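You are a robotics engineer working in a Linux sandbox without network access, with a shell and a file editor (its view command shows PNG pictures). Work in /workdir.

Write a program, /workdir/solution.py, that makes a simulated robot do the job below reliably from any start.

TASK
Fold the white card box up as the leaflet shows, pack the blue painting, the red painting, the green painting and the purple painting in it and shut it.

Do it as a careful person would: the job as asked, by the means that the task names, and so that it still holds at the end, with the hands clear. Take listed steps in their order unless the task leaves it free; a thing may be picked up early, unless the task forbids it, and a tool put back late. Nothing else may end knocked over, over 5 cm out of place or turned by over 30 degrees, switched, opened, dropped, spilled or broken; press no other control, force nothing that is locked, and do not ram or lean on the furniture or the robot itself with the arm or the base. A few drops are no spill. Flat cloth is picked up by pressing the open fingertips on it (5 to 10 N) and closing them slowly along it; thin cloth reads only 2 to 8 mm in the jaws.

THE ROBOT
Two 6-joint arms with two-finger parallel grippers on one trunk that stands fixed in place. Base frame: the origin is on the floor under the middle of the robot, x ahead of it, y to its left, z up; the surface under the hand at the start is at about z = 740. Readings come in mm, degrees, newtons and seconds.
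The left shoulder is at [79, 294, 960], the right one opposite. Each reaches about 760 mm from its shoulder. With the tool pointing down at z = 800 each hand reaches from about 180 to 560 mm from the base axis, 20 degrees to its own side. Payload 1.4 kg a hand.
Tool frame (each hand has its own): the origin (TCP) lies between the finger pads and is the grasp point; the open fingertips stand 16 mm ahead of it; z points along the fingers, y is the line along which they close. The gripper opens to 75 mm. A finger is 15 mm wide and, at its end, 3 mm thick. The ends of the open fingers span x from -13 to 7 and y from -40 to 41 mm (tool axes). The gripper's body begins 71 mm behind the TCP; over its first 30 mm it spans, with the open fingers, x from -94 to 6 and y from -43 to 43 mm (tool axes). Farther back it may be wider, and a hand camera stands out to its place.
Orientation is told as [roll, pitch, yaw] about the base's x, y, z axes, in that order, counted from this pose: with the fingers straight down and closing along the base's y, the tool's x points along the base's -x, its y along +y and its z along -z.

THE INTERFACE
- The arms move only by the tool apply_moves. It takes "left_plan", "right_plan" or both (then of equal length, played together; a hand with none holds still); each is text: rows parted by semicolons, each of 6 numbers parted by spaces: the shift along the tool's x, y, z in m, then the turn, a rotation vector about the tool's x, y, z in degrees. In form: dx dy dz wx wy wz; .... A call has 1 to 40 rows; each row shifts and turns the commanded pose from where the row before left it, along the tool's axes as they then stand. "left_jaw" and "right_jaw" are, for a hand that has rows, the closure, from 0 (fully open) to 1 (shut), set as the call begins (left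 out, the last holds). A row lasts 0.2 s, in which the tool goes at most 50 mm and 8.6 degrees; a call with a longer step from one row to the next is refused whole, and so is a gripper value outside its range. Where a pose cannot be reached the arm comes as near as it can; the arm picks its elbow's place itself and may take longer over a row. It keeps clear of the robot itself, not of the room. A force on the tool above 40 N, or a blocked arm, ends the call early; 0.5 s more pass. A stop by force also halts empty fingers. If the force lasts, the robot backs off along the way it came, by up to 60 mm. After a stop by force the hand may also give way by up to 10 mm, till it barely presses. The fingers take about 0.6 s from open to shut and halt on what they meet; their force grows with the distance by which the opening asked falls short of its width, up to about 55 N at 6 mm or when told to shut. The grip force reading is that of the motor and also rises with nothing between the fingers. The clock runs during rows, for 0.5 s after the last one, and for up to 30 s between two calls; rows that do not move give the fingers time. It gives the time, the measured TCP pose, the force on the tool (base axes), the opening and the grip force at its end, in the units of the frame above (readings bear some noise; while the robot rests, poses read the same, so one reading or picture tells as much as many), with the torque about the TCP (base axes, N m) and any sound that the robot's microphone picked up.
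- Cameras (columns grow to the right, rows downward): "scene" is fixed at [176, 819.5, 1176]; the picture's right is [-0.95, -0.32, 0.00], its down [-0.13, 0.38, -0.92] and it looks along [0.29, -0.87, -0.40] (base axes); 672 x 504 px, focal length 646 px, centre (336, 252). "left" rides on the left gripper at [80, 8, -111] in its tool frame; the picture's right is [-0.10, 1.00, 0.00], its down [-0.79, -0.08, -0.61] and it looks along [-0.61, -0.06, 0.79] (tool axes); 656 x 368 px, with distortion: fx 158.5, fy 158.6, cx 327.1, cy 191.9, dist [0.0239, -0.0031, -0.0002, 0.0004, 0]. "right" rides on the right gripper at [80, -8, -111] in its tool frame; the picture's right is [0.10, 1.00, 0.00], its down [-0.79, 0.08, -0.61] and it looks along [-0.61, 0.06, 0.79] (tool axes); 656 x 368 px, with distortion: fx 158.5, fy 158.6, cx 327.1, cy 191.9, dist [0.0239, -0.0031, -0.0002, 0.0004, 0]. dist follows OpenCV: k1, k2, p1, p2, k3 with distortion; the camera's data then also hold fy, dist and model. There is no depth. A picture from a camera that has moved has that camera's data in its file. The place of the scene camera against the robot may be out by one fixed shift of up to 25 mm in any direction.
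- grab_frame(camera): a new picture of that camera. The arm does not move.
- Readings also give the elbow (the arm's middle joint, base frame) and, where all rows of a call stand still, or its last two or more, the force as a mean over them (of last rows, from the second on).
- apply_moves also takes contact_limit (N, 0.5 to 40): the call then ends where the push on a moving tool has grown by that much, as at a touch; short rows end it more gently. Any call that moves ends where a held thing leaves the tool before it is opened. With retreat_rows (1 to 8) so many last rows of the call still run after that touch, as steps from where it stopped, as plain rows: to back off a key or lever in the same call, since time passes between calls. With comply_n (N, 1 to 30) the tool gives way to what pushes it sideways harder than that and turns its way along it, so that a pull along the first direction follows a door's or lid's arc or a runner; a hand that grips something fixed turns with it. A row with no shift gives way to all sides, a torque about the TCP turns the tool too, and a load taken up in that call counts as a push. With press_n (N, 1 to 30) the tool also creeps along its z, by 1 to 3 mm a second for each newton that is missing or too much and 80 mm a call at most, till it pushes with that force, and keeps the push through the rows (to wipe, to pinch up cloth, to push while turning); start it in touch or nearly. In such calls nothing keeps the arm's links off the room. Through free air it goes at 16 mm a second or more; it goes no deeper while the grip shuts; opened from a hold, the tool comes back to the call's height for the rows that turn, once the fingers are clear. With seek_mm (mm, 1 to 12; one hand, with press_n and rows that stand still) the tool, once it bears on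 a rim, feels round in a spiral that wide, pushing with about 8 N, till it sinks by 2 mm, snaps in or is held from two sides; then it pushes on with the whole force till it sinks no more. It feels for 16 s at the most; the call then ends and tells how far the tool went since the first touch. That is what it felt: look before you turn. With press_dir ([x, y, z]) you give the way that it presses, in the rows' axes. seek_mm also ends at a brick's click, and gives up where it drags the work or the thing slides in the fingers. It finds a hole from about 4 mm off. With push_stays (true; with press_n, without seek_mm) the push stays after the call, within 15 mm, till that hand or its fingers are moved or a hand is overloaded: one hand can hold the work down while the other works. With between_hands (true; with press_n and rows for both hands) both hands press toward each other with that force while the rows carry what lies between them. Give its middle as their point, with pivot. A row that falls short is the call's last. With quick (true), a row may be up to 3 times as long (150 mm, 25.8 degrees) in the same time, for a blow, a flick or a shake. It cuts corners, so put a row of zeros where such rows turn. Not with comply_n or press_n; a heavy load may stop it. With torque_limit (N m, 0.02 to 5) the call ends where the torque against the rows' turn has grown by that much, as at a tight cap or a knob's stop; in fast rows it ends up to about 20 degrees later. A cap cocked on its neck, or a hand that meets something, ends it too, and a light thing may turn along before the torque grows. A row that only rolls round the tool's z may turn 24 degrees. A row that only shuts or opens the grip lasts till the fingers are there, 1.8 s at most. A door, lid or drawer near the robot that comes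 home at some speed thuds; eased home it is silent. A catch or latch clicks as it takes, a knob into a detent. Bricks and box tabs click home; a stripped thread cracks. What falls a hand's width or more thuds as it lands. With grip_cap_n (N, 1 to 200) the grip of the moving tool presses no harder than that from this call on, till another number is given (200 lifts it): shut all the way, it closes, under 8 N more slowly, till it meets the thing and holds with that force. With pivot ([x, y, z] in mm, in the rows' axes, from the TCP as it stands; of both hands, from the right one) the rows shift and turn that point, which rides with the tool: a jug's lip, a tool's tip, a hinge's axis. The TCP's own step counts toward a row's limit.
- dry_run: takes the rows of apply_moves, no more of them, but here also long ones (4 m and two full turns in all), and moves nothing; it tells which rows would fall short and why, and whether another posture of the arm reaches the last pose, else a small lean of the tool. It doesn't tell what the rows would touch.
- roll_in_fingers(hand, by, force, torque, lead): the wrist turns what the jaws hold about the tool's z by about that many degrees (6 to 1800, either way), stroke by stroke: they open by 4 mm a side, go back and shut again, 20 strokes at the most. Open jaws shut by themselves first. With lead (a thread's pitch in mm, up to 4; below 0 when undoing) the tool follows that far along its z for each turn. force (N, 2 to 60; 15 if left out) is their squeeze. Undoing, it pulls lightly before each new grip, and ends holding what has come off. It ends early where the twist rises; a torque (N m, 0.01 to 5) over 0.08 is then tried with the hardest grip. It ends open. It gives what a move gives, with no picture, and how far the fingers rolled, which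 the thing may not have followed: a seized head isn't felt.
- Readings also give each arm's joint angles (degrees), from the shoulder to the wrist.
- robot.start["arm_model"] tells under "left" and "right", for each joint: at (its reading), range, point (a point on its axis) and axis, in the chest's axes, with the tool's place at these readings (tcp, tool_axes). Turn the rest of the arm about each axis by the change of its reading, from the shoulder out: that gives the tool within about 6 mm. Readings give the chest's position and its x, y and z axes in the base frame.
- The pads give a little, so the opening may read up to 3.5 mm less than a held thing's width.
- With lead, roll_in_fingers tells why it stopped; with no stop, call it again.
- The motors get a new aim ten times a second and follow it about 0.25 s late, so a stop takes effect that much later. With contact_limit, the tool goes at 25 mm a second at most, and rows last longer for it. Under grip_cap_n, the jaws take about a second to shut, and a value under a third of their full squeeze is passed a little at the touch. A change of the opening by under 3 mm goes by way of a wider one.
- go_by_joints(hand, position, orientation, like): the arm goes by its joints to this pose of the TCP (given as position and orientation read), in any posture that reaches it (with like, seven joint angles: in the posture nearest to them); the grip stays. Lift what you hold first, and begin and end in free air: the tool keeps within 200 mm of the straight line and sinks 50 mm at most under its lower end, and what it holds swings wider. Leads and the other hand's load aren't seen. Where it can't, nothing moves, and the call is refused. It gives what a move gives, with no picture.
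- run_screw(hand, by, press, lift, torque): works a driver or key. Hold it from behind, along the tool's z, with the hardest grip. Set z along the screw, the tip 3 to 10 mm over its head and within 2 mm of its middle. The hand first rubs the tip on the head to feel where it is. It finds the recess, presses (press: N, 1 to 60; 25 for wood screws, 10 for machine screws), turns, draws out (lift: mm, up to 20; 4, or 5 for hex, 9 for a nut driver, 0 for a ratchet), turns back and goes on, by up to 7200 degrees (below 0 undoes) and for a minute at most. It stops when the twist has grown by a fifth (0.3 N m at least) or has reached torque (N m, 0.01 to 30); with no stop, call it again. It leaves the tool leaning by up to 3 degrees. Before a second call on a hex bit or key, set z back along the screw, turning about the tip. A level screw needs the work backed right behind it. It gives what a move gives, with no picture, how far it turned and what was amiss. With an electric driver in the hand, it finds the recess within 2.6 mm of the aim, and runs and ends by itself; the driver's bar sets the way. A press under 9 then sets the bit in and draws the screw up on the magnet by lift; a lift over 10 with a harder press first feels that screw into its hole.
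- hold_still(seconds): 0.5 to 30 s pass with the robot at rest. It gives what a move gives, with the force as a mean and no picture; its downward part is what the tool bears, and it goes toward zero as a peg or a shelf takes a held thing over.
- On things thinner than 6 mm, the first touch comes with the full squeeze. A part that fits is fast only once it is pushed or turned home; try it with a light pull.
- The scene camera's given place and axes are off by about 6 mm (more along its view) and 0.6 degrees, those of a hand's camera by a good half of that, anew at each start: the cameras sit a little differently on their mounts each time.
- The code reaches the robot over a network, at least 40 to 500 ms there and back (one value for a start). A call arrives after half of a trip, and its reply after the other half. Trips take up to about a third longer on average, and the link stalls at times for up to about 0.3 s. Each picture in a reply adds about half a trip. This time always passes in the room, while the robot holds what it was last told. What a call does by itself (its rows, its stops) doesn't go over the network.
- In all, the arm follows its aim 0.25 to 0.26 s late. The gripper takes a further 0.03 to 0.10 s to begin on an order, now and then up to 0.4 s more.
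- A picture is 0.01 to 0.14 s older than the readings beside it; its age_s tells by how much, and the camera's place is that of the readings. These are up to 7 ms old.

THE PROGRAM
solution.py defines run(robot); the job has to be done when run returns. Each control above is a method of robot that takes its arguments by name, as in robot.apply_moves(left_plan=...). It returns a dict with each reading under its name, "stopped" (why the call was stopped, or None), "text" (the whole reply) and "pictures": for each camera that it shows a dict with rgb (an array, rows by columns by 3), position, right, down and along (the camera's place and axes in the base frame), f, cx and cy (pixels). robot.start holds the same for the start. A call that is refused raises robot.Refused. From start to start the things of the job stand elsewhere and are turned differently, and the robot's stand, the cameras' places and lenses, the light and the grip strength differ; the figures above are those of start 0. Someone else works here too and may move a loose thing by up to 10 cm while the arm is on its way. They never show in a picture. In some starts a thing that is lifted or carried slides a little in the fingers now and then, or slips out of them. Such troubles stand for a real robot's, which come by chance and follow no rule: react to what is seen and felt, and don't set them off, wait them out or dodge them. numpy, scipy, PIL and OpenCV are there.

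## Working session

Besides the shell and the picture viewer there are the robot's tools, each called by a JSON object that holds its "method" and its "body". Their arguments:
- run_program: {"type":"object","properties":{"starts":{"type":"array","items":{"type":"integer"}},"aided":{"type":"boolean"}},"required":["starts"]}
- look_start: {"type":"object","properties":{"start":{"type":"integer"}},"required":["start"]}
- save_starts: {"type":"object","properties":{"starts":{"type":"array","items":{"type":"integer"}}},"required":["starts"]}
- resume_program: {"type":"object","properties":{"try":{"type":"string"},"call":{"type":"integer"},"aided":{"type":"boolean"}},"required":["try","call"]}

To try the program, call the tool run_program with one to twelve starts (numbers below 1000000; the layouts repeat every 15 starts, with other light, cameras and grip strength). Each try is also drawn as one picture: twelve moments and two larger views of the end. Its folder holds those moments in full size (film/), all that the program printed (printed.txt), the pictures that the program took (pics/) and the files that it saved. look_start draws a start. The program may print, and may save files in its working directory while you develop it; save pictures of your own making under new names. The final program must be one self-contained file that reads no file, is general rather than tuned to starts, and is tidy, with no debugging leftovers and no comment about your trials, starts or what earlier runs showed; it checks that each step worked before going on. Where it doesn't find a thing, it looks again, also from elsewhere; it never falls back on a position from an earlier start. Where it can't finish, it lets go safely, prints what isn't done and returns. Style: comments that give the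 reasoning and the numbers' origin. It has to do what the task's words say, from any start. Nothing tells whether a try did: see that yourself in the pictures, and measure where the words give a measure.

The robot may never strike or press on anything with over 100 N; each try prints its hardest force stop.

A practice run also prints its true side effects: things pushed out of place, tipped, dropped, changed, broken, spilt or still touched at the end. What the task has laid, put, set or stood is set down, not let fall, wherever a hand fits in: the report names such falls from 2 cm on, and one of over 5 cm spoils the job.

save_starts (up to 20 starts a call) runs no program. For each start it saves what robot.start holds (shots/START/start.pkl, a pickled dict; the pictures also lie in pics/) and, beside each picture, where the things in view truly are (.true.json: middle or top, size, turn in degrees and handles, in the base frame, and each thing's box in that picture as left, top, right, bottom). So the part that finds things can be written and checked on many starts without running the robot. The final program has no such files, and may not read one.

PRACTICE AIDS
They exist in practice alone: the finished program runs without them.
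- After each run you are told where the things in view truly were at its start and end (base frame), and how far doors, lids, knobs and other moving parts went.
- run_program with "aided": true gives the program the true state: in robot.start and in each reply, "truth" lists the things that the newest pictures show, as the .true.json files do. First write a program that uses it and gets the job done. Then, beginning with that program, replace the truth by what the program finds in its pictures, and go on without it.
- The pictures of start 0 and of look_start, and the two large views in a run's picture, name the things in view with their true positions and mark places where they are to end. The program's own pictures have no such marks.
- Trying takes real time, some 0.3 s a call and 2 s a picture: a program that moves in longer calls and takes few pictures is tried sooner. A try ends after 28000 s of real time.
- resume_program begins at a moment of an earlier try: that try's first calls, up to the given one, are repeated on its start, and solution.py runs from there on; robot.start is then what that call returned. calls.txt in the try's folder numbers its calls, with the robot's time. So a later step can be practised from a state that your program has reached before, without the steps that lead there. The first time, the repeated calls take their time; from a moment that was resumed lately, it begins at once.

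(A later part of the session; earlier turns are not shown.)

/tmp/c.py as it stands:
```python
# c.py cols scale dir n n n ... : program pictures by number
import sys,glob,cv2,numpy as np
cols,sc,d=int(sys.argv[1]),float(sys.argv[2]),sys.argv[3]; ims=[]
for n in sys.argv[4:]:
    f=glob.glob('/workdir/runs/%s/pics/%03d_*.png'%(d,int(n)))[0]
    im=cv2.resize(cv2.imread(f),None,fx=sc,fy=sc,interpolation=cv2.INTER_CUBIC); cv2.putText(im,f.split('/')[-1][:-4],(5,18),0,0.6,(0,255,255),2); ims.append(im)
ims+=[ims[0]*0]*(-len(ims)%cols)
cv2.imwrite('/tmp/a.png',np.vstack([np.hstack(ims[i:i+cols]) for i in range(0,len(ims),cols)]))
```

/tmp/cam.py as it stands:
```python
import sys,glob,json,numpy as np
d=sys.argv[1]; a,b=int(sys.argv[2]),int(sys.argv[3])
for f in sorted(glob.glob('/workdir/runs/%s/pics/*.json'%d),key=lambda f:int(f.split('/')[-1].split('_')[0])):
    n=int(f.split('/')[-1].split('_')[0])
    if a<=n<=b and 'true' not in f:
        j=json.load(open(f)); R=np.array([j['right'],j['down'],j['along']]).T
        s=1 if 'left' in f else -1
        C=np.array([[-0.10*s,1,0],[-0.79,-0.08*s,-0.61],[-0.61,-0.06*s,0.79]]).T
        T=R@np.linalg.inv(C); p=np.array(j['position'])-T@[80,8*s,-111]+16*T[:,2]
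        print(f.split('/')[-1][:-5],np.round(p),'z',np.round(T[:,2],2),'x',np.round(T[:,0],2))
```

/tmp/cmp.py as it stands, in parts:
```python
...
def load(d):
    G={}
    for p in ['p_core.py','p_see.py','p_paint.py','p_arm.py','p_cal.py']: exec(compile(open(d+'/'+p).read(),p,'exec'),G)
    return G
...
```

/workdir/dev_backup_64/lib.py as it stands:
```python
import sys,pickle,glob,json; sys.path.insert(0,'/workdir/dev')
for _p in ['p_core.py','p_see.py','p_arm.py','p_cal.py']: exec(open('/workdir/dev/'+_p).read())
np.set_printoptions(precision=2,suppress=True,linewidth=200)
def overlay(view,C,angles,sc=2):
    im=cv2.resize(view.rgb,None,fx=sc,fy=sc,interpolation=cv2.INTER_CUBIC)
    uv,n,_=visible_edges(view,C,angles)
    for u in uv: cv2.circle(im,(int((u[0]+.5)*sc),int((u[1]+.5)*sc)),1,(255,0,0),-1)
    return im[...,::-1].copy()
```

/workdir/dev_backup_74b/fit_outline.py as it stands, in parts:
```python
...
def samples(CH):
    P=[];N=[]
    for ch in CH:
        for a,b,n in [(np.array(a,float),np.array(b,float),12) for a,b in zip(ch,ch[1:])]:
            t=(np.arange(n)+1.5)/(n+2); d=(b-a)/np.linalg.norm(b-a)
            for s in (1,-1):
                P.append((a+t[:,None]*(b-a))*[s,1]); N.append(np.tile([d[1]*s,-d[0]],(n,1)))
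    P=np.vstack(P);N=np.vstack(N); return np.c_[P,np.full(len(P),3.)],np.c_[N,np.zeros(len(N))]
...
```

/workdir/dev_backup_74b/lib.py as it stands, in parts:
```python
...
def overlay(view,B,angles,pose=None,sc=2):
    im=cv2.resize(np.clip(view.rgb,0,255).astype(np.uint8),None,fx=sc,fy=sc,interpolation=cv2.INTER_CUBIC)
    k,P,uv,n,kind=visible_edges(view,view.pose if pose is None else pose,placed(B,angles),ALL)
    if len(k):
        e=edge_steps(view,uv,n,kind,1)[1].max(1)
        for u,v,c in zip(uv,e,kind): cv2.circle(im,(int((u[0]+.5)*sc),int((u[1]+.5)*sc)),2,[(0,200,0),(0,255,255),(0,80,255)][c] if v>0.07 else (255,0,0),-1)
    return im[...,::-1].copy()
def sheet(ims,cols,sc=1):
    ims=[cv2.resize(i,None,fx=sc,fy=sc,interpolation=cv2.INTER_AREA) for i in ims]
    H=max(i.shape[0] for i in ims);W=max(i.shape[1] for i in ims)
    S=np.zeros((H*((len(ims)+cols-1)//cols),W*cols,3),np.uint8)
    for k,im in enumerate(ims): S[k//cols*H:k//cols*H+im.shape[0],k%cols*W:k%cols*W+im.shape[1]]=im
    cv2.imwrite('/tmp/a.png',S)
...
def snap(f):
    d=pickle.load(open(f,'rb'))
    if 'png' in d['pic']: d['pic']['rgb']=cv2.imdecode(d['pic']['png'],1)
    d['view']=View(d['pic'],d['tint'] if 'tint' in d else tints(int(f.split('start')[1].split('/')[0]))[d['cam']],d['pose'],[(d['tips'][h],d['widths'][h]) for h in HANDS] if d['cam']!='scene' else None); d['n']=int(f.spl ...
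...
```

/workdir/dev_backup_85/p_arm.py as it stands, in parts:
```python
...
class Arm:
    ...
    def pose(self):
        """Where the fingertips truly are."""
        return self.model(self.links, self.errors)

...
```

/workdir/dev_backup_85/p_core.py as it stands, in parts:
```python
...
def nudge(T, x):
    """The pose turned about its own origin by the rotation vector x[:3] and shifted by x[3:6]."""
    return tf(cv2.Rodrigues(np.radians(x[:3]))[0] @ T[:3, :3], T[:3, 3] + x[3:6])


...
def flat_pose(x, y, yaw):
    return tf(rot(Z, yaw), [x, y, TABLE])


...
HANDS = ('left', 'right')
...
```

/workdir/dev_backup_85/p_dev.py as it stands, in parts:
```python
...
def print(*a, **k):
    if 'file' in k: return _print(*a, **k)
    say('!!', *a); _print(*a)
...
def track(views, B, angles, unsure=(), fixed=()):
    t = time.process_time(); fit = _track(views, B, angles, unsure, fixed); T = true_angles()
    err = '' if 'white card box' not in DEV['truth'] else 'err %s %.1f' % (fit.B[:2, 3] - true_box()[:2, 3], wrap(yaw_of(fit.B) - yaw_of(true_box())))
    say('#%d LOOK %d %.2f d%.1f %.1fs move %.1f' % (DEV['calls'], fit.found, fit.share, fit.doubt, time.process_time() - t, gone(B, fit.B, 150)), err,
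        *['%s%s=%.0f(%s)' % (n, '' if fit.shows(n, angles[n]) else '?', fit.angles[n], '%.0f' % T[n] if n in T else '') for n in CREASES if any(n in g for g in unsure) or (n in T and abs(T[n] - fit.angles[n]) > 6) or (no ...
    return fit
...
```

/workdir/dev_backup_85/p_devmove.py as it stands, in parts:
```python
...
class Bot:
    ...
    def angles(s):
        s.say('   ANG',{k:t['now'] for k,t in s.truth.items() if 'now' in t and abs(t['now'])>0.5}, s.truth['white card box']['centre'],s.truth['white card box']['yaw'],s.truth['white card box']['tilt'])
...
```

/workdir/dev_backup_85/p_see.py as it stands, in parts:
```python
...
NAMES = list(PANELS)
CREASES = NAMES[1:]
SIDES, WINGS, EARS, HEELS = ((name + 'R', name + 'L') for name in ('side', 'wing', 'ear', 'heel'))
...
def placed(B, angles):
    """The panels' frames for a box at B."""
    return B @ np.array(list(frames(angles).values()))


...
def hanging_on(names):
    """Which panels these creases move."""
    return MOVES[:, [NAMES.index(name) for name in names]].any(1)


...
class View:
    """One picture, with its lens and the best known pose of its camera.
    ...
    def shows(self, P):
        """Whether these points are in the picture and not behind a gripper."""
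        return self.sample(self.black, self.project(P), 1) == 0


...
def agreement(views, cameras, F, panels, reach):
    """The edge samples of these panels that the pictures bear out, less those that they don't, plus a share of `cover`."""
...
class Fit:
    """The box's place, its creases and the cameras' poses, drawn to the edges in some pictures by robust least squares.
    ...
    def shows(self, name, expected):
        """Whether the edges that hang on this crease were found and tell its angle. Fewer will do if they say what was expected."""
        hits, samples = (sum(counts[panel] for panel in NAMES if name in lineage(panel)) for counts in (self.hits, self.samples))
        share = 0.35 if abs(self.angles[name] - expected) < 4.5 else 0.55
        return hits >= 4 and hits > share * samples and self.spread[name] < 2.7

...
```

View /workdir/runs/087_start93/film.png

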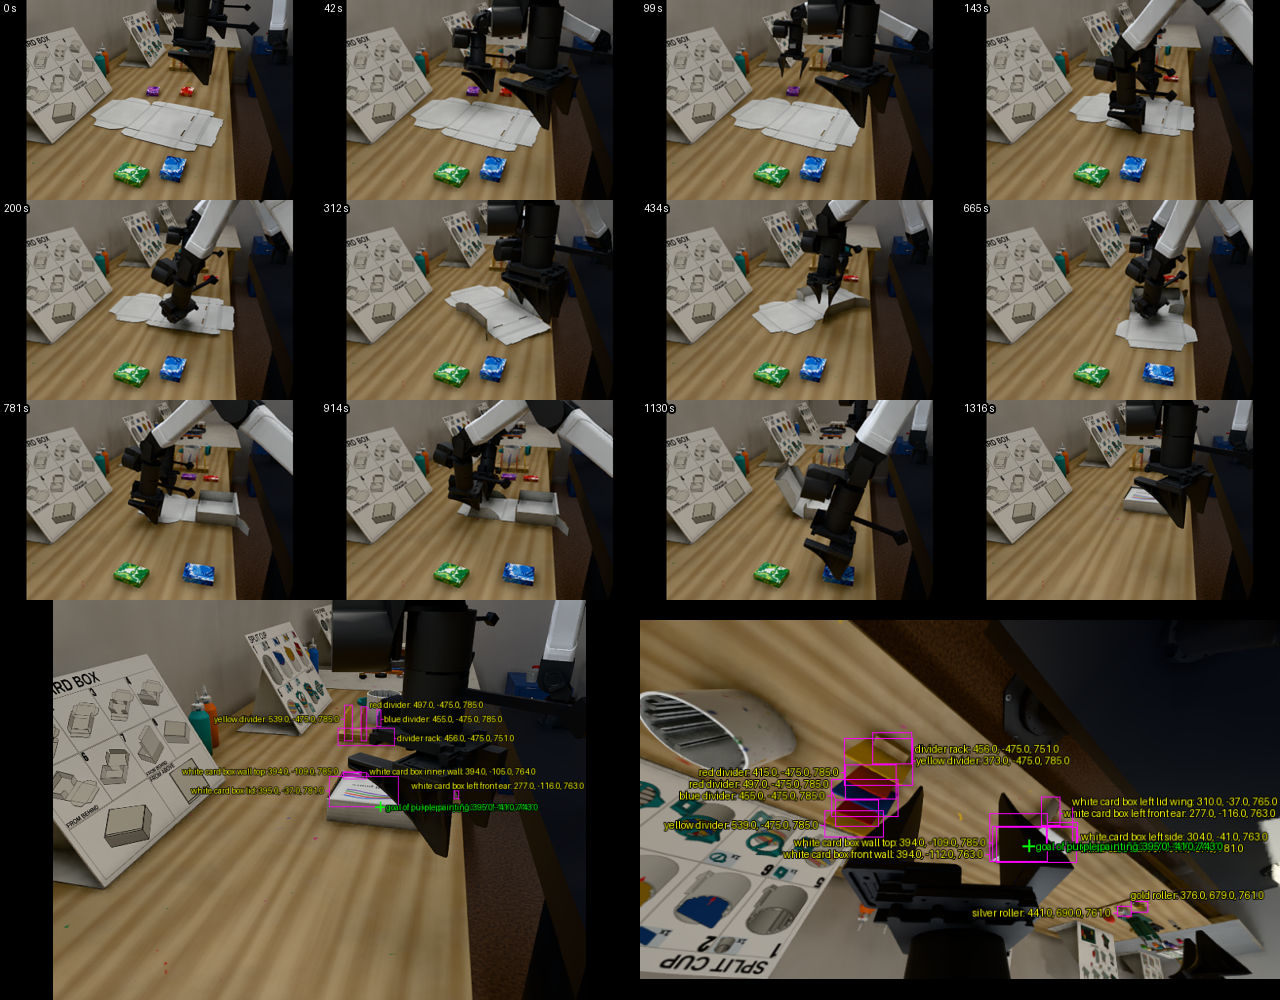

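```bash
cd /workdir; python3 /tmp/cam.py 087_start93 100 340 | cut -c1-34 | tr -s ' ' | tr '\n' ';'; cat dev/t_track.py; cat dev/t_shows.py
```

```text
114_left [401. 150. 791.] z [-0.07;115_right [395. -89. 811.] z [-0.0;117_left [405. 137. 803.] z [-0.05;118_right [ 396. -101. 793.] z [-;136_left [406. 137. 811.] z [-0.06;137_right [396. -99. 792.] z [-0.0;139_left [408. 74. 800.] z [ 0.14;140_right [ 395. -109. 797.] z [ ;167_left [409. 74. 809.] z [ 0.13;168_right [395. -78. 814.] z [-0. ;170_left [342. 73. 855.] z [ 0.03;171_right [ 331. -127. 854.] z [ ;174_left [406. 153. 798.] z [-0.08;175_right [399. -21. 804.] z [ 0.0;202_left [404. 124. 815.] z [-0.07;204_right [400. -23. 814.] z [ 0.0;206_left [275. 378. 920.] z [-0.06;207_right [397. -75. 809.] z [-0.0;215_left [275. 379. 920.] z [-0.06;216_right [351. -13. 809.] z [ 0.0;220_left [385. 209. 809.] z [-0.24;221_right [269. 54. 809.] z [-0.1;233_left [384. 207. 818.] z [-0.25;234_right [335. 57. 814.] z [ 0.2;237_left [383. 211. 804.] z [-0.06;238_right [ 414. -106. 808.] z [ ;250_left [383. 210. 811.] z [-0.06;251_right [420. -42. 812.] z [ 0.2;253_left [494. 116. 814.] z [ 0.05;254_right [ 277. -379. 921.] z [-;262_left [352. 18. 806.] z [ 0.15;263_right [ 277. -379. 921.] z [-;266_left [406. 112. 807.] z [ 0.05;267_right [ 369. -196. 801.] z [-;279_left [419. 46. 809.] z [ 0.19;280_right [ 370. -196. 812.] z [-;282_left [409. 92. 857.] z [ 0.03;283_right [ 392. -105. 852.] z [ ;285_left [357. 19. 807.] z [ 0.01;286_right [ 279. -378. 922.] z [-;293_left [342. 166. 807.] z [-0.02;294_right [ 278. -379. 922.] z [-;296_left [356. 174. 808.] z [-0.01;297_right [360. -6. 801.] z [ 0.1;311_left [353. 177. 805.] z [-0.02;312_right [361. -5. 811.] z [ 0.1;314_left [273. 378. 919.] z [-0.08;315_right [461. 13. 811.]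 z [ 0.2;322_left [273. 378. 919.] z [-0.08;323_right [471. -60. 802.] z [-0.1;325_left [377. 7. 802.] z [ 0.09;326_right [ 381. -205. 793.] z [-;339_left [371. 10. 737.] z [ 0.07;340_right [ 377. -171. 815.] z [-;from lib import *
rng=np.random.default_rng(int(os.environ.get('SEED',0))); ims=[]
for run in (54,55,57,60,64):
  for g in groups(run):
    D=[snap(f) for f in g]; H=[d for d in D if d['cam']!='scene']
    if not H or D[0]['tag'] in ('','park','pack'): continue
    d=D[-1]; ang={n:d['ang'].get(n,0) for n in CREASES}; b=d['truth']['white card box']
    fixed=['front','top','inner','earL','earR','sideL','sideR'] if ang['front']>85 else []
    for rep in range(3):
        B=slid(d['B'],rng.uniform(-1,1,3)*([75,75,15] if rep==0 else [10,10,4])); a=dict(ang)
        free=[n for n in CREASES if n not in fixed and n not in ('top','inner')]
        n=free[rng.integers(len(free))]; a[n]=rng.uniform(0,100) if n not in ('lid','back') else a[n]+rng.uniform(-15,15); t=time.time()
        F=track([h['view'] for h in H],B,a,[(n,)],fixed); t=time.time()-t
        e=F.B[:2,3]-b['centre'][:2]-[-1.3,2.8]; ey=wrap(yaw_of(F.B)-b['yaw']-.5)
        bad=[m for m in CREASES if abs(F.angles[m]-ang[m])>5]
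        if bad or abs(e).max()>2.2 or abs(ey)>1.2: print(run,D[0]['n'],d['tag'],len(H),n,'%.1fs'%t,'hits %d %.2f doubt %.1f'%(F.found,F.share,F.doubt),e,'%.1f'%ey,' '.join('%s %.0f>%.0f true %.0f (%.0f,%d/%d)'%(m,a[m],F.angles[m],ang[m],F.spread[m],F.hits[m],F.samples[m]) for m in bad))
from lib import *
import re
# replays the looks of a run offline: per unsure crease hits/samples/spread and error
run=int(sys.argv[1]); pat=sys.argv[2]
for D in sorted(glob.glob('/workdir/runs/%03d_*'%run)):
    for m in re.finditer(r'#(\d+) LOOK.* (%s)'%pat,open(D+'/log.txt').read()):
        c=int(m.group(1)); 
        try: ds=[snap(D+'/snap_%03d.pkl'%k) for k in (c-1,c)]
        except Exception as e: continue
        d=ds[1]
        if not d['unsure']: continue
        fit=track([x['view'] for x in ds],d['B'],d['est'],d['unsure'],d['hidden'])
        for g in d['unsure']:
            for n in g:
                h,s=(sum(cs[p] for p in NAMES if n in lineage(p)) for cs in (fit.hits,fit.samples))
                print(D[-7:],c,n,'%d/%d sp%.1f est %.0f true %.0f'%(h,s,fit.spread[n],fit.angles[n],d['ang'].get(n,-99)),'' if fit.shows(n) else '??')
```

```bash
cd /workdir/dev; cat lib.py | head -60; python3 /tmp/c.py 2 1.2 087_start93 202 204 206 207
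```

```text
import sys,pickle,glob,json,time,os; sys.path.insert(0,'/workdir/dev')
for _p in ['p_core.py','p_see.py','p_arm.py','p_cal.py']+['p_paint.py']*os.path.exists('/workdir/dev/p_paint.py'): exec(compile(open('/workdir/dev/'+_p).read(),_p,'exec'))
np.set_printoptions(precision=1,suppress=True,linewidth=200)
ALL=np.ones(len(NAMES),bool)
def overlay(view,B,angles,pose=None,sc=2):
    im=cv2.resize(np.clip(view.rgb,0,255).astype(np.uint8),None,fx=sc,fy=sc,interpolation=cv2.INTER_CUBIC)
    k,P,uv,n,kind=visible_edges(view,view.pose if pose is None else pose,placed(B,angles),ALL)
    if len(k):
        e=edge_steps(view,uv,n,kind,1)[1].max(1)
        for u,v,c in zip(uv,e,kind): cv2.circle(im,(int((u[0]+.5)*sc),int((u[1]+.5)*sc)),2,[(0,200,0),(0,255,255),(0,80,255)][c] if v>0.07 else (255,0,0),-1)
    return im[...,::-1].copy()
def sheet(ims,cols,sc=1):
    ims=[cv2.resize(i,None,fx=sc,fy=sc,interpolation=cv2.INTER_AREA) for i in ims]
    H=max(i.shape[0] for i in ims);W=max(i.shape[1] for i in ims)
    S=np.zeros((H*((len(ims)+cols-1)//cols),W*cols,3),np.uint8)
    for k,im in enumerate(ims): S[k//cols*H:k//cols*H+im.shape[0],k%cols*W:k%cols*W+im.shape[1]]=im
    cv2.imwrite('/tmp/a.png',S)
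_T={}
def tints(start):
    if start not in _T: _T[start]={c:View(p).tint for c,p in pickle.load(open('/workdir/shots/%d/start.pkl'%start,'rb'))['pictures'].items()}
    return _T[start]
def snap(f):
    d=pickle.load(open(f,'rb'))
    if 'png' in d['pic']: d['pic']['rgb']=cv2.imdecode(d['pic']['png'],1)
    d['view']=View(d['pic'],d['tint'] if 'tint' in d else tints(int(f.split('start')[1].split('/')[0]))[d['cam']],d['pose'],[(d['tips'][h],d['widths'][h]) for h in HANDS] if d['cam']!='scene' else None); d['n']=int(f.split('snap_')[1][:-4]); return d
def groups(run):
    out=[];last=-9
    for f in sorted(glob.glob('/workdir/runs/%03d_*/snap_*.pkl'%run),key=lambda f:int(f.split('snap_')[1][:-4])):
        n=int(f.split('snap_')[1][:-4])
        if n!=last+1: out.append([])
        out[-1].append(f); last=n
    return out
```

View /tmp/a.png

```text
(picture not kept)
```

```bash
cd /workdir/dev; cat p_dev.py | cut -c1-220 | head -150
```

```text
import pickle, os, re, time, glob, traceback
np.set_printoptions(precision=1, suppress=True, linewidth=250)
LOG = open('log.txt', 'w')
DEV = {'truth': {}, 'calls': 0, 'tag': '', 'job': None, 'fresh': [], 'last': {}, 't': 0}
def say(*a):
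    print(re.sub(r'\[ +', '[', re.sub(r' +', ' ', ' '.join(str(round(x, 2) if isinstance(x, float) else x) for x in a))), file=LOG, flush=True)
_print = print
def print(*a, **k):
    if 'file' in k: return _print(*a, **k)
    say('!!', *a); _print(*a)
class Spy:
    def __init__(s, robot):
        s.r = robot; s.start = robot.start; s.Refused = robot.Refused; s.keep(robot.start)
    def keep(s, r):
        for t in r.get('truth', []) or []: DEV['truth'][t['name'].replace('white card box ', '')] = t
        DEV['fresh'] = [t['name'].replace('white card box ', '') for t in r.get('truth', []) or []]
        if 'left_position' in r: DEV['last'] = r; DEV['t'] = r['time_s']
    def __getattr__(s, k):
        def f(**kw):
            r = getattr(s.r, k)(**kw); DEV['calls'] += 1; s.keep(r)
            if k == 'grab_frame': DEV['pic'] = r['pictures'][kw['camera']]
            return r
        return f
TRUE_NAME = {'front wall': 'front', 'wall top': 'top', 'inner wall': 'inner', 'back wall': 'back', 'lid': 'lid', 'lid flap': 'flap'}
for _s, _t in (('left', 'L'), ('right', 'R')):
    TRUE_NAME.update({_s + ' side': 'side' + _t, _s + ' front ear': 'ear' + _t, _s + ' back ear': 'heel' + _t, _s + ' lid wing': 'wing' + _t})
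def true_angles():
    return {TRUE_NAME[k]: t['now'] for k, t in DEV['truth'].items() if 'now' in t and k in TRUE_NAME}
def true_box():
    b = DEV['truth']['white card box']; return tf(rot(Z, b['yaw']), [*b['centre'][:2], TABLE])
def truth_line():
    if 'white card box' not in DEV['truth']: return ''
    seen, out = DEV.setdefault('shown', {}), []
    for k, v in true_angles().items():
        if abs(seen.get(k, 0) - v) >= 0.9: seen[k] = v; out.append('%s=%.0f' % (k, v))
    for k, b in DEV['truth'].items():
        if k == 'white card box' or 'painting' in k:
            v = np.r_[b['centre'], b['yaw'], b['tilt']]
            if np.abs(v - seen.get(k, 0)).max() > (1.9 if k[0] == 'w' else 4): seen[k] = v; out.append('%s(%.0f %.0f %.0f y%.0f t%.0f)' % (k.split()[-1 if k[0] == 'w' else 0], *v))
    return ' '.join(out)
def wrap_method(cls, name):
    def deco(f):
        old = getattr(cls, name); setattr(cls, name, lambda self, *a, **k: f(old, self, *a, **k))
    return deco
r0 = lambda v: np.round(v).astype(int)
def clearance(rig, qs):
    cmd = {h: q + rig[h].effort(q, p) / STIFFNESS for h, (q, p) in qs.items()}; qs = {h: v[0] for h, v in qs.items()}
    cam = min(ap(forward(h, qs[h])[0], [(105, 0, -108), (-94, 43, -71), (-94, -43, -71)])[:, 2].min() for h in HANDS) - TABLE
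    return min(apart(qs), apart(cmd)), cam, min(trunk_room(h, Q[h]) for h in HANDS for Q in (qs, cmd)), min((np.minimum(Q[h] - LIMITS[:, 0], LIMITS[:, 1] - Q[h])).min() for h in HANDS for Q in (qs, cmd)), min(Q[h][2] - 2
@wrap_method(Rig, 'play')
def _(old, rig, plans, jaws=None, **o):
    job = DEV['job']
    if DEV.get('mock'):
        n = max(len(p) for p in plans.values())
        g = np.min([clearance(rig, {h: plans[h][min(i, len(plans[h]) - 1)] if h in plans else (rig[h].aim, rig[h].push) for h in HANDS}) for i in list(range(0, n, 2)) + [n - 1]], 0)
        M = DEV.setdefault('min', {}); M[DEV['tag']] = np.minimum(g, M.get(DEV['tag'], 999))
        if g[0] < 12 or g[3] < 2 or g[2] < 10: say('   CLOSE', g, DEV['tag'], [f.name + ':%d' % f.lineno for f in traceback.extract_stack()[-6:-2]])
    try: return old(rig, plans, jaws, **o)
    finally:
        Bi = inv(job.B if job.B is not None else np.eye(4)); R = Bi[:3, :3]
        say('#%d' % DEV['calls'], DEV['tag'], *['%s%s e%s F%s w%.0f' % (h[0], r0(ap(Bi, rig[h].pose[:3, 3])), r0(R @ (rig[h].pose[:3, 3] - rig[h].goal[:3, 3])), r0(R @ rig[h].force), rig[h].width) for h in plans if not (
        extra = [l for l in DEV['last']['text'].split('\n') if l and not l.startswith(('stops so far', 'time_s', 'left_', 'right_', 'left joints', 'right joints', 'chest'))]
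        if extra: say('   TEXT #%d' % DEV['calls'], str(extra)[:260])
@wrap_method(Rig, 'look')
def _(old, rig, hand):
    view, job = old(rig, hand), DEV['job']
    if not DEV.get('mock'):
        pic = {k: v for k, v in DEV['pic'].items() if k != 'rgb'}; pic['png'] = cv2.imencode('.png', np.asarray(DEV['pic']['rgb']))[1]
        pickle.dump(dict(pic=pic, cam=hand, pose=view.pose, tint=view.tint, tag=DEV['tag'], truth=dict(DEV['truth']), ang=true_angles(), B=job.B, est=dict(job.angles), unsure=list(job.unsure), hidden=job.hidden,
                         links=rig[hand].links, tips={h: rig[h].pose for h in HANDS}, widths={h: rig[h].width for h in HANDS}), open('snap_%03d.pkl' % DEV['calls'], 'wb'))
        line = truth_line()
        if line: say('#%d pic' % DEV['calls'], line)
    return view
_track, _solve, _find_painting = track, solve_arms, find_painting
def track(views, B, angles, unsure=(), fixed=()):
    t = time.process_time(); fit = _track(views, B, angles, unsure, fixed); T = true_angles()
    err = '' if 'white card box' not in DEV['truth'] else 'err %s %.1f' % (fit.B[:2, 3] - true_box()[:2, 3], wrap(yaw_of(fit.B) - yaw_of(true_box())))
    say('#%d LOOK %d %.2f d%.1f %.1fs move %.1f' % (DEV['calls'], fit.found, fit.share, fit.doubt, time.process_time() - t, gone(B, fit.B, 150)), err,
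        *['%s%s=%.0f(%s)' % (n, '' if fit.shows(n, angles[n]) else '?', fit.angles[n], '%.0f' % T[n] if n in T else '') for n in CREASES if any(n in g for g in unsure) or (n in T and abs(T[n] - fit.angles[n]) > 6) or (no
    return fit
def solve_arms(rig, B, sightings):
    B, misses = _solve(rig, B, sightings)
    if len(sightings) > 12: say('CAL', len(sightings), misses, B[:2, 3], yaw_of(B))
    return B, misses
def find_painting(view, colour, *a):
    q, P = _find_painting(view, colour, *a); t = DEV['truth'].get(colour + ' painting')
    if q > 0.3 or a: say('#%d PAINT %s %.2f' % (DEV['calls'], colour, q), '' if P is None else '%s %.0f' % (r0(P[:3, 3]), yaw_of(P)), '' if t is None or P is None else 'err %s %.0f' % (P[:2, 3] - t['centre'][:2], wrap(2 
    return q, P
@wrap_method(Folder, 'stance')
def _(old, job, hand, poses, busy, force, coming):
    T = old(job, hand, poses, busy, force, coming); L = inv(job.B) @ T
    say('   hold', hand, r0(L[:3, 3]), 'axis', np.round(10 * L[:3, 2]), 'x', np.round(10 * L[:3, 0]), 'walls %.0f hardest %.0f room %.0f' % (hand_room(T, 0, job.standing(coming)), job.rig[hand].hardest(T), job.rig[hand].
    return T
def save_state():
    os.makedirs('st', exist_ok=True); job = DEV['job']
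    pickle.dump(dict(arms={h: job.rig[h].__dict__ for h in HANDS}, truth=DEV['truth'], step=DEV.get('step'), job={k: v for k, v in job.__dict__.items() if k != 'rig'}), open('st/%d.pkl' % DEV['calls'], 'wb'))
for _n in 'calibrate crack fold tuck carry drag heave crease_roll roll_front reseat_front raise_back shut shift_painting draw_near recover'.split():
    @wrap_method(Job, _n)
    def _(old, job, *a, _n=_n, **k):
        if _n != 'recover' and not DEV.get('depth'): save_state()
        DEV['tag'] = _n + (':' + a[0] if a and isinstance(a[0], str) else '') + (':%d,%d,%d' % (*a[0][:2, 3], yaw_of(a[0])) if _n in ('carry', 'drag') else '')
        say('== #%d t%.0f cpu%.0f' % (DEV['calls'], DEV['t'], time.process_time()), DEV['tag']); DEV['tag'] = DEV['tag'][:12] if not DEV.get('mock') else DEV['tag']; DEV['depth'] = DEV.get('depth', 0) + 1
        seen = DEV.setdefault('seen', collections.Counter()); seen[DEV.get('step'), DEV['tag']] += 1; DEV['count'] = DEV.get('count', 0) + 1
        if not DEV.get('mock') and DEV['depth'] == 1 and (seen[DEV.get('step'), DEV['tag']] > DEV.get('most', 4) + 4 * (_n in ('recover', 'shift_painting')) or DEV['count'] > DEV.get('skills', 999)): say('HALT'); raise H
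        try: return old(job, *a, **k)
        except Moved: say('   MOVED'); raise
        finally: DEV['depth'] -= 1
@wrap_method(Job, '__init__')
def _(old, job, robot):
    DEV['job'] = job
    if not DEV.get('resume'): return old(job, robot)
    q = {h: inverse(h, read_pose(robot.start, h))[0] for h in HANDS}
    states = [(f, pickle.load(open(f, 'rb'))) for r in DEV['resume'] for f in glob.glob('/workdir/runs/%03d_*/st/*.pkl' % r)]
    f, d = min(states, key=lambda s: sum(np.abs(s[1]['arms'][h]['q'] - q[h]).sum() for h in HANDS))
    say('RESUME', f, sum(np.abs(d['arms'][h]['q'] - q[h]).sum() for h in HANDS))
    Rig.__init__ = lambda *a: None; old(job, robot)
    rig = job.rig = Rig.__new__(Rig); rig.robot = robot; rig.heard = ''; rig.arms = {}
    for h in HANDS: rig.arms[h] = Arm.__new__(Arm); rig.arms[h].__dict__.update(d['arms'][h])
    job.__dict__.update(d['job']); DEV['truth'] = {**d['truth'], **DEV['truth']}; DEV['calls'] = int(os.path.basename(f)[:-4]); DEV['skip'] = d['step']
class Halt(Exception): pass
START = int(re.findall(r'\d+', os.getcwd())[-1])
for _n in ('pinch_front', 'seat_front'):
    @wrap_method(Job, _n)
    def _(old, job, *a, _n=_n):
        if START in DEV.get(_n, ()): DEV[_n] = (); raise Trouble('INJECTED')
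        return old(job, *a)
@wrap_method(Job, 'tuck_flap')
def _(old, job, rear, fore):
    if START in DEV.get('tuck_flap', ()): DEV['tuck_flap'] = (); raise Trouble('INJECTED')
    return old(job, rear, fore)
@wrap_method(Job, 'finish')
def _(old, job, step, goes):
    if DEV.get('skip') not in (None, step.__name__): return
    DEV['skip'], DEV['step'] = None, step.__name__
    old(job, step, goes); say('== DONE', step.__name__, '#%d' % DEV['calls'])
    if DEV.get('until') == step.__name__ or DEV.get('untils', {}).get(START) == step.__name__: raise Halt
_run = run
def run(robot):
    try: _run(Spy(robot))
    except Halt: pass
    except Exception: say(traceback.format_exc()); raise
    say('END t%.0f cpu%.0f' % (DEV['t'], time.process_time()), {k: round(v) for k, v in true_angles().items()})
```

```bash
cd /workdir/dev; cat > t93.py <<'E'
from lib import *
D='/workdir/runs/087_start93/pics/'
def pic(n):
    f=glob.glob(D+'%03d_*t.png'%n)[0] if n else None
    j=json.load(open(f[:-3]+'json')); j['rgb']=cv2.imread(f)[...,::-1]; return j
def p0(h):
    j=json.load(open(D+'000_%s.json'%h)); j['rgb']=cv2.imread(D+'000_%s.png'%h)[...,::-1]; return j
tint={h:View(p0(h)).tint for h in HANDS}
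def view(n,h,B,ang):
    v=View(pic(n),tint[h]); best=None
    rng=np.random.default_rng(0); base=v.pose.copy()
    for k in range(40):
        v.pose=nudge(base,rng.normal(size=6)*np.r_[2,2,2,7,7,5]*(k>0))
        f=Fit([v],B,ang,{n:4 for n in ('sideL','sideR','earL','earR','heelL','heelR')},box=(0,0),camera=(3,10),reaches=(16,12,8,5,3,2,2))
        if best is None or f.found-f.missed>best.found-best.missed: best=f
    print(n,best.found,round(best.share,2),{k:round(a) for k,a in best.angles.items() if abs(a)>3})
    return View(pic(n),tint[h],best.cameras[0]),best
ang={**dict.fromkeys(CREASES,0.),'sideL':86,'sideR':83,'earL':-25,'heelL':-25,'earR':-12,'heelR':-12}
B=flat_pose(405,8,-93)
(a,fa),(b,fb)=view(202,'left',B,ang),view(204,'right',B,ang)
pickle.dump((a,b,B,fa.angles,fb.angles),open('/tmp/v93.pkl','wb'))
for side in (80,83,86,89):
    est={**ang,'sideL':side,'earL':-15.,'heelL':-15.}
    fit=track([a,b],B,est,[('sideL',),('sideR',),('earL',),('heelL',)])
    print(side,fit.found,round(fit.share,2),[(n,round(fit.angles[n]),fit.hits[n],fit.samples[n],round(fit.spread[n],1),fit.shows(n,est[n])) for n in ('sideL','sideR','earL','heelL')])
print([(e,round(agreement([a,b],fit.cameras,placed(fit.B,{**fit.angles,'earL':e}),hanging_on(['earL']),1.5)-agreement([a,b],fit.cameras,placed(fit.B,{**fit.angles,'earL':0}),hanging_on(['earL']),1.5),1)) for e in range(-45,125,3)])
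sheet([overlay(v,fit.B,fit.angles,c) for v,c in zip((a,b),fit.cameras)],2,0.6)
E
python3 t93.py
```

```text
202 198 0.95 {'sideR': 85, 'sideL': 89, 'earR': -21, 'earL': -33, 'heelR': -19, 'heelL': -25}
204 208 0.86 {'sideR': 84, 'sideL': 90, 'earR': -21, 'earL': -25, 'heelR': -21, 'heelL': -26}
80 372 0.89 [('sideL', 89, np.int64(59), np.int64(59), np.float64(0.5), np.True_), ('sideR', 84, np.int64(49), np.int64(50), np.float64(0.4), np.True_), ('earL', 97, np.int64(12), np.int64(16), np.float64(1.3), np.True_), ('heelL', -34, np.int64(18), np.int64(25), np.float64(1.3), np.True_)]
83 370 0.89 [('sideL', 89, np.int64(59), np.int64(59), np.float64(0.5), np.True_), ('sideR', 84, np.int64(49), np.int64(50), np.float64(0.4), np.True_), ('earL', 97, np.int64(12), np.int64(16), np.float64(1.3), np.True_), ('heelL', -34, np.int64(18), np.int64(25), np.float64(1.3), np.True_)]
86 371 0.89 [('sideL', 89, np.int64(59), np.int64(59), np.float64(0.5), np.True_), ('sideR', 84, np.int64(49), np.int64(50), np.float64(0.4), np.True_), ('earL', 97, np.int64(12), np.int64(16), np.float64(1.3), np.True_), ('heelL', -34, np.int64(18), np.int64(25), np.float64(1.3), np.True_)]
89 374 0.89 [('sideL', 89, np.int64(59), np.int64(59), np.float64(0.5), np.True_), ('sideR', 84, np.int64(49), np.int64(50), np.float64(0.4), np.True_), ('earL', 97, np.int64(14), np.int64(19), np.float64(1.2), np.True_), ('heelL', -34, np.int64(18), np.int64(25), np.float64(1.3), np.True_)]
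[(-45, np.float32(12.4)), (-42, np.float32(13.9)), (-39, np.float32(13.9)), (-36, np.float32(18.0)), (-33, np.float32(17.0)), (-30, np.float32(14.5)), (-27, np.float32(10.7)), (-24, np.float32(7.5)), (-21, np.float32(5.9)), (-18, np.float32(3.4)), (-15, np.float32(2.5)), (-12, np.float32(2.1)), (-9, np.float32(0.4)), (-6, np.float32(1.2)), (-3, np.float32(0.5)), (0, np.float32(0.0)), (3, np.float32(-0.9)), (6, np.float32(-5.2)), (9, np.float32(-7.0)), (12, np.float32(-7.8)), (15, np.float32(-9.8)), (18, np.float32(-10.5)), (21, np.float32(-12.4)), (24, np.float32(-14.9)), (27, np.float32(-14.1)), (30, np.float32(-14.7)), (33, np.float32(-13.8)), (36, np.float32(-13.9)), (39, np.float32(-13.0)), (42, np.float32(-12.2)), (45, np.float32(-11.8)), (48, np.float32(-12.0)), (51, np.float32(-11.0)), (54, np.float32(-10.5)), (57, np.float32(-9.6)), (60, np.float32(-9.8)), (63, np.float32(-10.1)), (66, np.float32(-10.6)), (69, np.float32(-8.3)), (72, np.float32(-6.9)), (75, np.float32(-6.0)), (78, np.float32(-3.6)), (81, np.float32(1.5)), (84, np.float32(7.5)), (87, np.float32(14.1)), (90, np.float32(15.6)), (93, np.float32(18.1)), (96, np.float32(20.2)), (99, np.float32(15.6)), (102, np.float32(19.0)), (105, np.float32(18.9)), (108, np.float32(15.5)), (111, np.float32(14.4)), (114, np.float32(8.9)), (117, np.float32(6.4)), (120, np.float32(3.5)), (123, np.float32(2.5))]
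```

View /tmp/a.png

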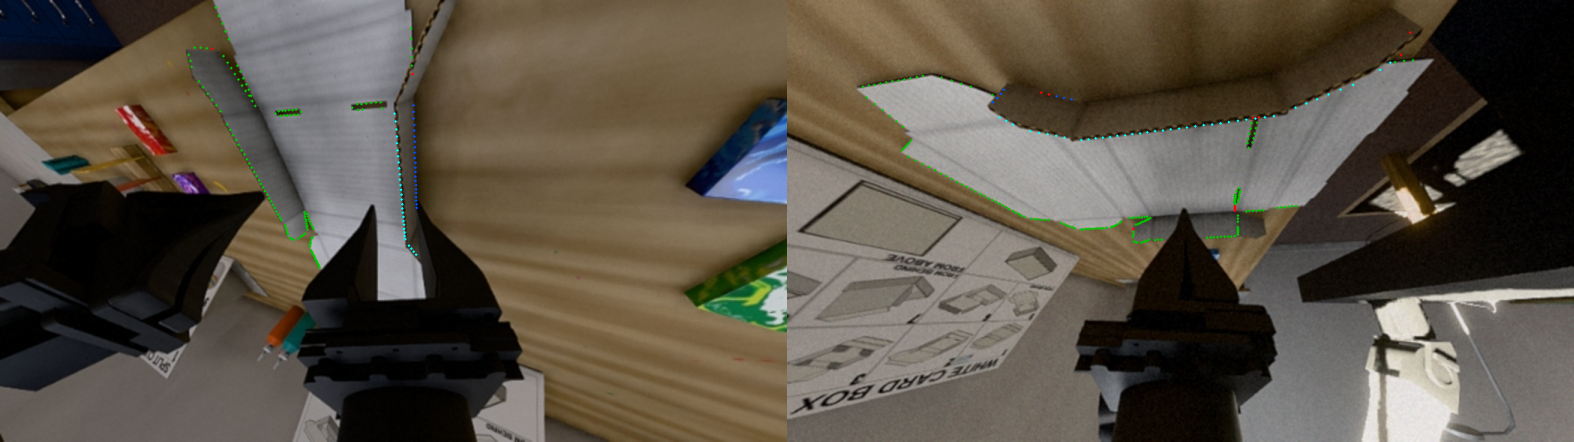

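```bash
cd /workdir/dev; nproc; grep -h "tuck:" ../runs/085_start6[5-9]/log.txt | grep -v "^==" | sed -n 1,24p | cut -c1-170; grep -h "LOOK" ../runs/085_start*/log.txt ../runs/073_start*/log.txt | grep -o "\(ear\|heel\)[LR]?\?=[-0-9]*([-0-9]*)" | python3 -c "
import sys,re,collections
c=collections.Counter()
for l in sys.stdin:
    m=re.match(r'(\w+)(\??)=(-?\d+)\((-?\d*)\)',l)
    if not m or not m[4]: continue
    e,t=int(m[3]),int(m[4]); c[m[1][:-1],m[2],'in' if t>50 else 'out','ok' if abs(e-t)<8 else 'BAD']+=1
    if abs(e-t)>=15 and not m[2]: print(l.strip(),end=' ')
print(); print(sorted(c.items()))"
```

```text
2
#216 tuck:earR r[111 -112 69] e[2 -1 0] F[-1 1 0] w30 l[-77 -139 64] e[0 0 -1] F[0 0 2] w0 
#219 tuck:earR l[-77 -140 8] e[1 0 0] F[0 1 0] w0 
#220 tuck:earR l[-77 -139 5] e[1 0 0] F[0 -1 18] w0 
#221 tuck:earR r[109 -114 23] e[0 -1 0] F[0 0 1] w30 
#222 tuck:earR r[110 -115 22] e[0 -1 -1] F[0 0 0] w2 sideR=84
#223 tuck:earR r[78 -18 26] e[-2 2 0] F[-2 -1 0] w2 sideR=86 earR=163
#224 tuck:earR r[43 -65 28] e[-1 -2 -1] F[-1 -1 1] w2 earR=92 front=-2
#225 tuck:earR r[43 -66 28] e[-1 -1 0] F[2 0 0] w30 sideR=84 earR=86
#226 tuck:earR r[59 -69 74] e[-1 -3 -1] F[-2 0 -1] w30 
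#227 tuck:earR l[-78 -140 25] e[0 0 0] F[-1 -1 -1] w0 
#228 tuck:earR l[-77 -140 75] e[1 0 0] F[1 -1 -1] w0 
#231 tuck:heelR r[105 107 68] e[-2 -2 -1] F[0 0 1] w30 l[-78 -140 63] e[2 1 0] F[0 0 0] w0 
#234 tuck:heelR l[-76 -140 7] e[1 -1 1] F[0 1 2] w0 
#235 tuck:heelR l[-76 -139 5] e[1 0 1] F[0 0 19] w0 
#236 tuck:heelR r[106 112 23] e[-2 0 -1] F[0 0 0] w30 
#237 tuck:heelR r[107 112 20] e[0 0 -3] F[1 0 1] w2 heelR=-17
#238 tuck:heelR r[80 22 25] e[-10 -1 1] F[-2 -1 -2] w3 heelR=165
#239 tuck:heelR r[43 65 28] e[-4 1 0] F[2 0 1] w2 heelR=92 front=-0
#240 tuck:heelR r[43 66 28] e[-4 0 0] F[0 0 0] w30 heelR=91
#241 tuck:heelR r[61 67 73] e[-2 1 -1] F[-2 0 0] w30 
#242 tuck:heelR l[-77 -139 23] e[0 0 0] F[0 0 -1] w0 
#243 tuck:heelR l[-77 -139 73] e[0 0 0] F[0 1 -2] w0 
#246 tuck:heelR r[118 89 116] e[-1 0 1] F[-1 0 0] w75 
#247 tuck:heelR l[-20 -41 118] e[-1 1 2] F[0 -2 0] w75 

[(('ear', '', 'in', 'ok'), 49), (('ear', '', 'out', 'ok'), 59), (('ear', '?', 'in', 'BAD'), 1), (('ear', '?', 'in', 'ok'), 1), (('ear', '?', 'out', 'BAD'), 4), (('ear', '?', 'out', 'ok'), 8), (('heel', '', 'in', 'ok'), 51), (('heel', '', 'out', 'ok'), 59), (('heel', '?', 'in', 'BAD'), 1), (('heel', '?', 'in', 'ok'), 27), (('heel', '?', 'out', 'BAD'), 1), (('heel', '?', 'out', 'ok'), 2)]
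```

```bash
cd /workdir/dev; cat > t_ear.py <<'E'
from lib import *
from multiprocessing import Pool
cv2.setNumThreads(1)
FLOOR=np.arange(len(NAMES))==0
def job(D):
    out=[]
    fs=sorted(glob.glob(D+'/snap_*.pkl'),key=lambda f:int(f.split('snap_')[1][:-4])); ns=[int(f.split('snap_')[1][:-4]) for f in fs]
    for i in range(len(fs)-1):
        if ns[i+1]!=ns[i]+1 or ns[i]>340: continue
        raw=pickle.load(open(fs[i+1],'rb')); T=raw['ang']
        if raw['cam']!='right' or max(T.get('sideL',0),T.get('sideR',0))<60 or T.get('front',0)>3: continue
        if not raw['unsure']: continue
        ds=[snap(f) for f in fs[i:i+2]]; d=ds[1]; views=[x['view'] for x in ds]
        ang={n:T.get(n,0.) for n in CREASES}
        fit=Fit(views,d['B'],ang,{n:1 for n in CREASES},reaches=(10,8,6,4,2,2))
        if fit.share<0.7: continue
        for n in EARS+HEELS:
            if (n,) not in d['unsure']: continue
            es=np.arange(-51,125,3); S=[]
            for panels in (hanging_on([n]),hanging_on([n])|FLOOR):
                S.append([agreement(views,fit.cameras,placed(fit.B,{**fit.angles,n:e}),panels,1.5) for e in es])
            out.append((D[-11:],d['n'],n,ang[n],np.array(S)))
    return out
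if __name__=='__main__':
    Ds=[D for r in (85,75,73,72) for D in sorted(glob.glob('/workdir/runs/%03d_*'%r))]
    t=time.time()
    with Pool(os.cpu_count()) as p: R=sum(p.map(job,Ds,1),[])
    pickle.dump(R,open('/tmp/ears.pkl','wb')); print(len(R),time.time()-t)
E
OMP_NUM_THREADS=1 OPENBLAS_NUM_THREADS=1 timeout 280 python3 t_ear.py; python3 - <<'E'
import pickle,numpy as np
R=pickle.load(open('/tmp/ears.pkl','rb')); es=np.arange(-51,125,3)
for kind in ('ear','heel'):
  for state in ('out','in'):
    rs=[r for r in R if r[2].startswith(kind) and (r[3]>40)==(state=='in')]
    for v in (0,1):
        m=np.array([r[4][v][np.abs(es-r[3])<7].max()-r[4][v][np.abs(es-r[3])>40].max() for r in rs])
        print(kind,state,'floor' if v else 'own',len(rs),'true range %.0f..%.0f'%(min(r[3] for r in rs),max(r[3] for r in rs)),'margin pct',np.percentile(m,[0,2,5,10,25,50]).round(1),'neg',(m<0).sum())
E
```

```text
491 111.7624101638794
ear out own 142 true range -36..-7 margin pct [-8.4 -3.4  1.6  4.2 10.6 15.7] neg 7
ear out floor 142 true range -36..-7 margin pct [-6.  -1.   2.5  6.  11.9 18.8] neg 4
ear in own 96 true range 85..87 margin pct [-10.5  -3.7  -1.3   0.8   6.4  19.4] neg 8
ear in floor 96 true range 85..87 margin pct [-9.7 -3.4 -0.4  2.1  6.7 19.2] neg 6
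heel out own 125 true range -36..-7 margin pct [ 1.4  4.9  6.9  8.9 13.8 19.6] neg 0
heel out floor 125 true range -36..-7 margin pct [ 1.4  4.9  6.9  8.9 13.8 19.6] neg 0
heel in own 128 true range 88..92 margin pct [ 0.4  4.   6.3  7.7 10.3 11.7] neg 0
heel in floor 128 true range 88..92 margin pct [ 0.4  4.   6.3  7.7 10.3 11.7] neg 0
```

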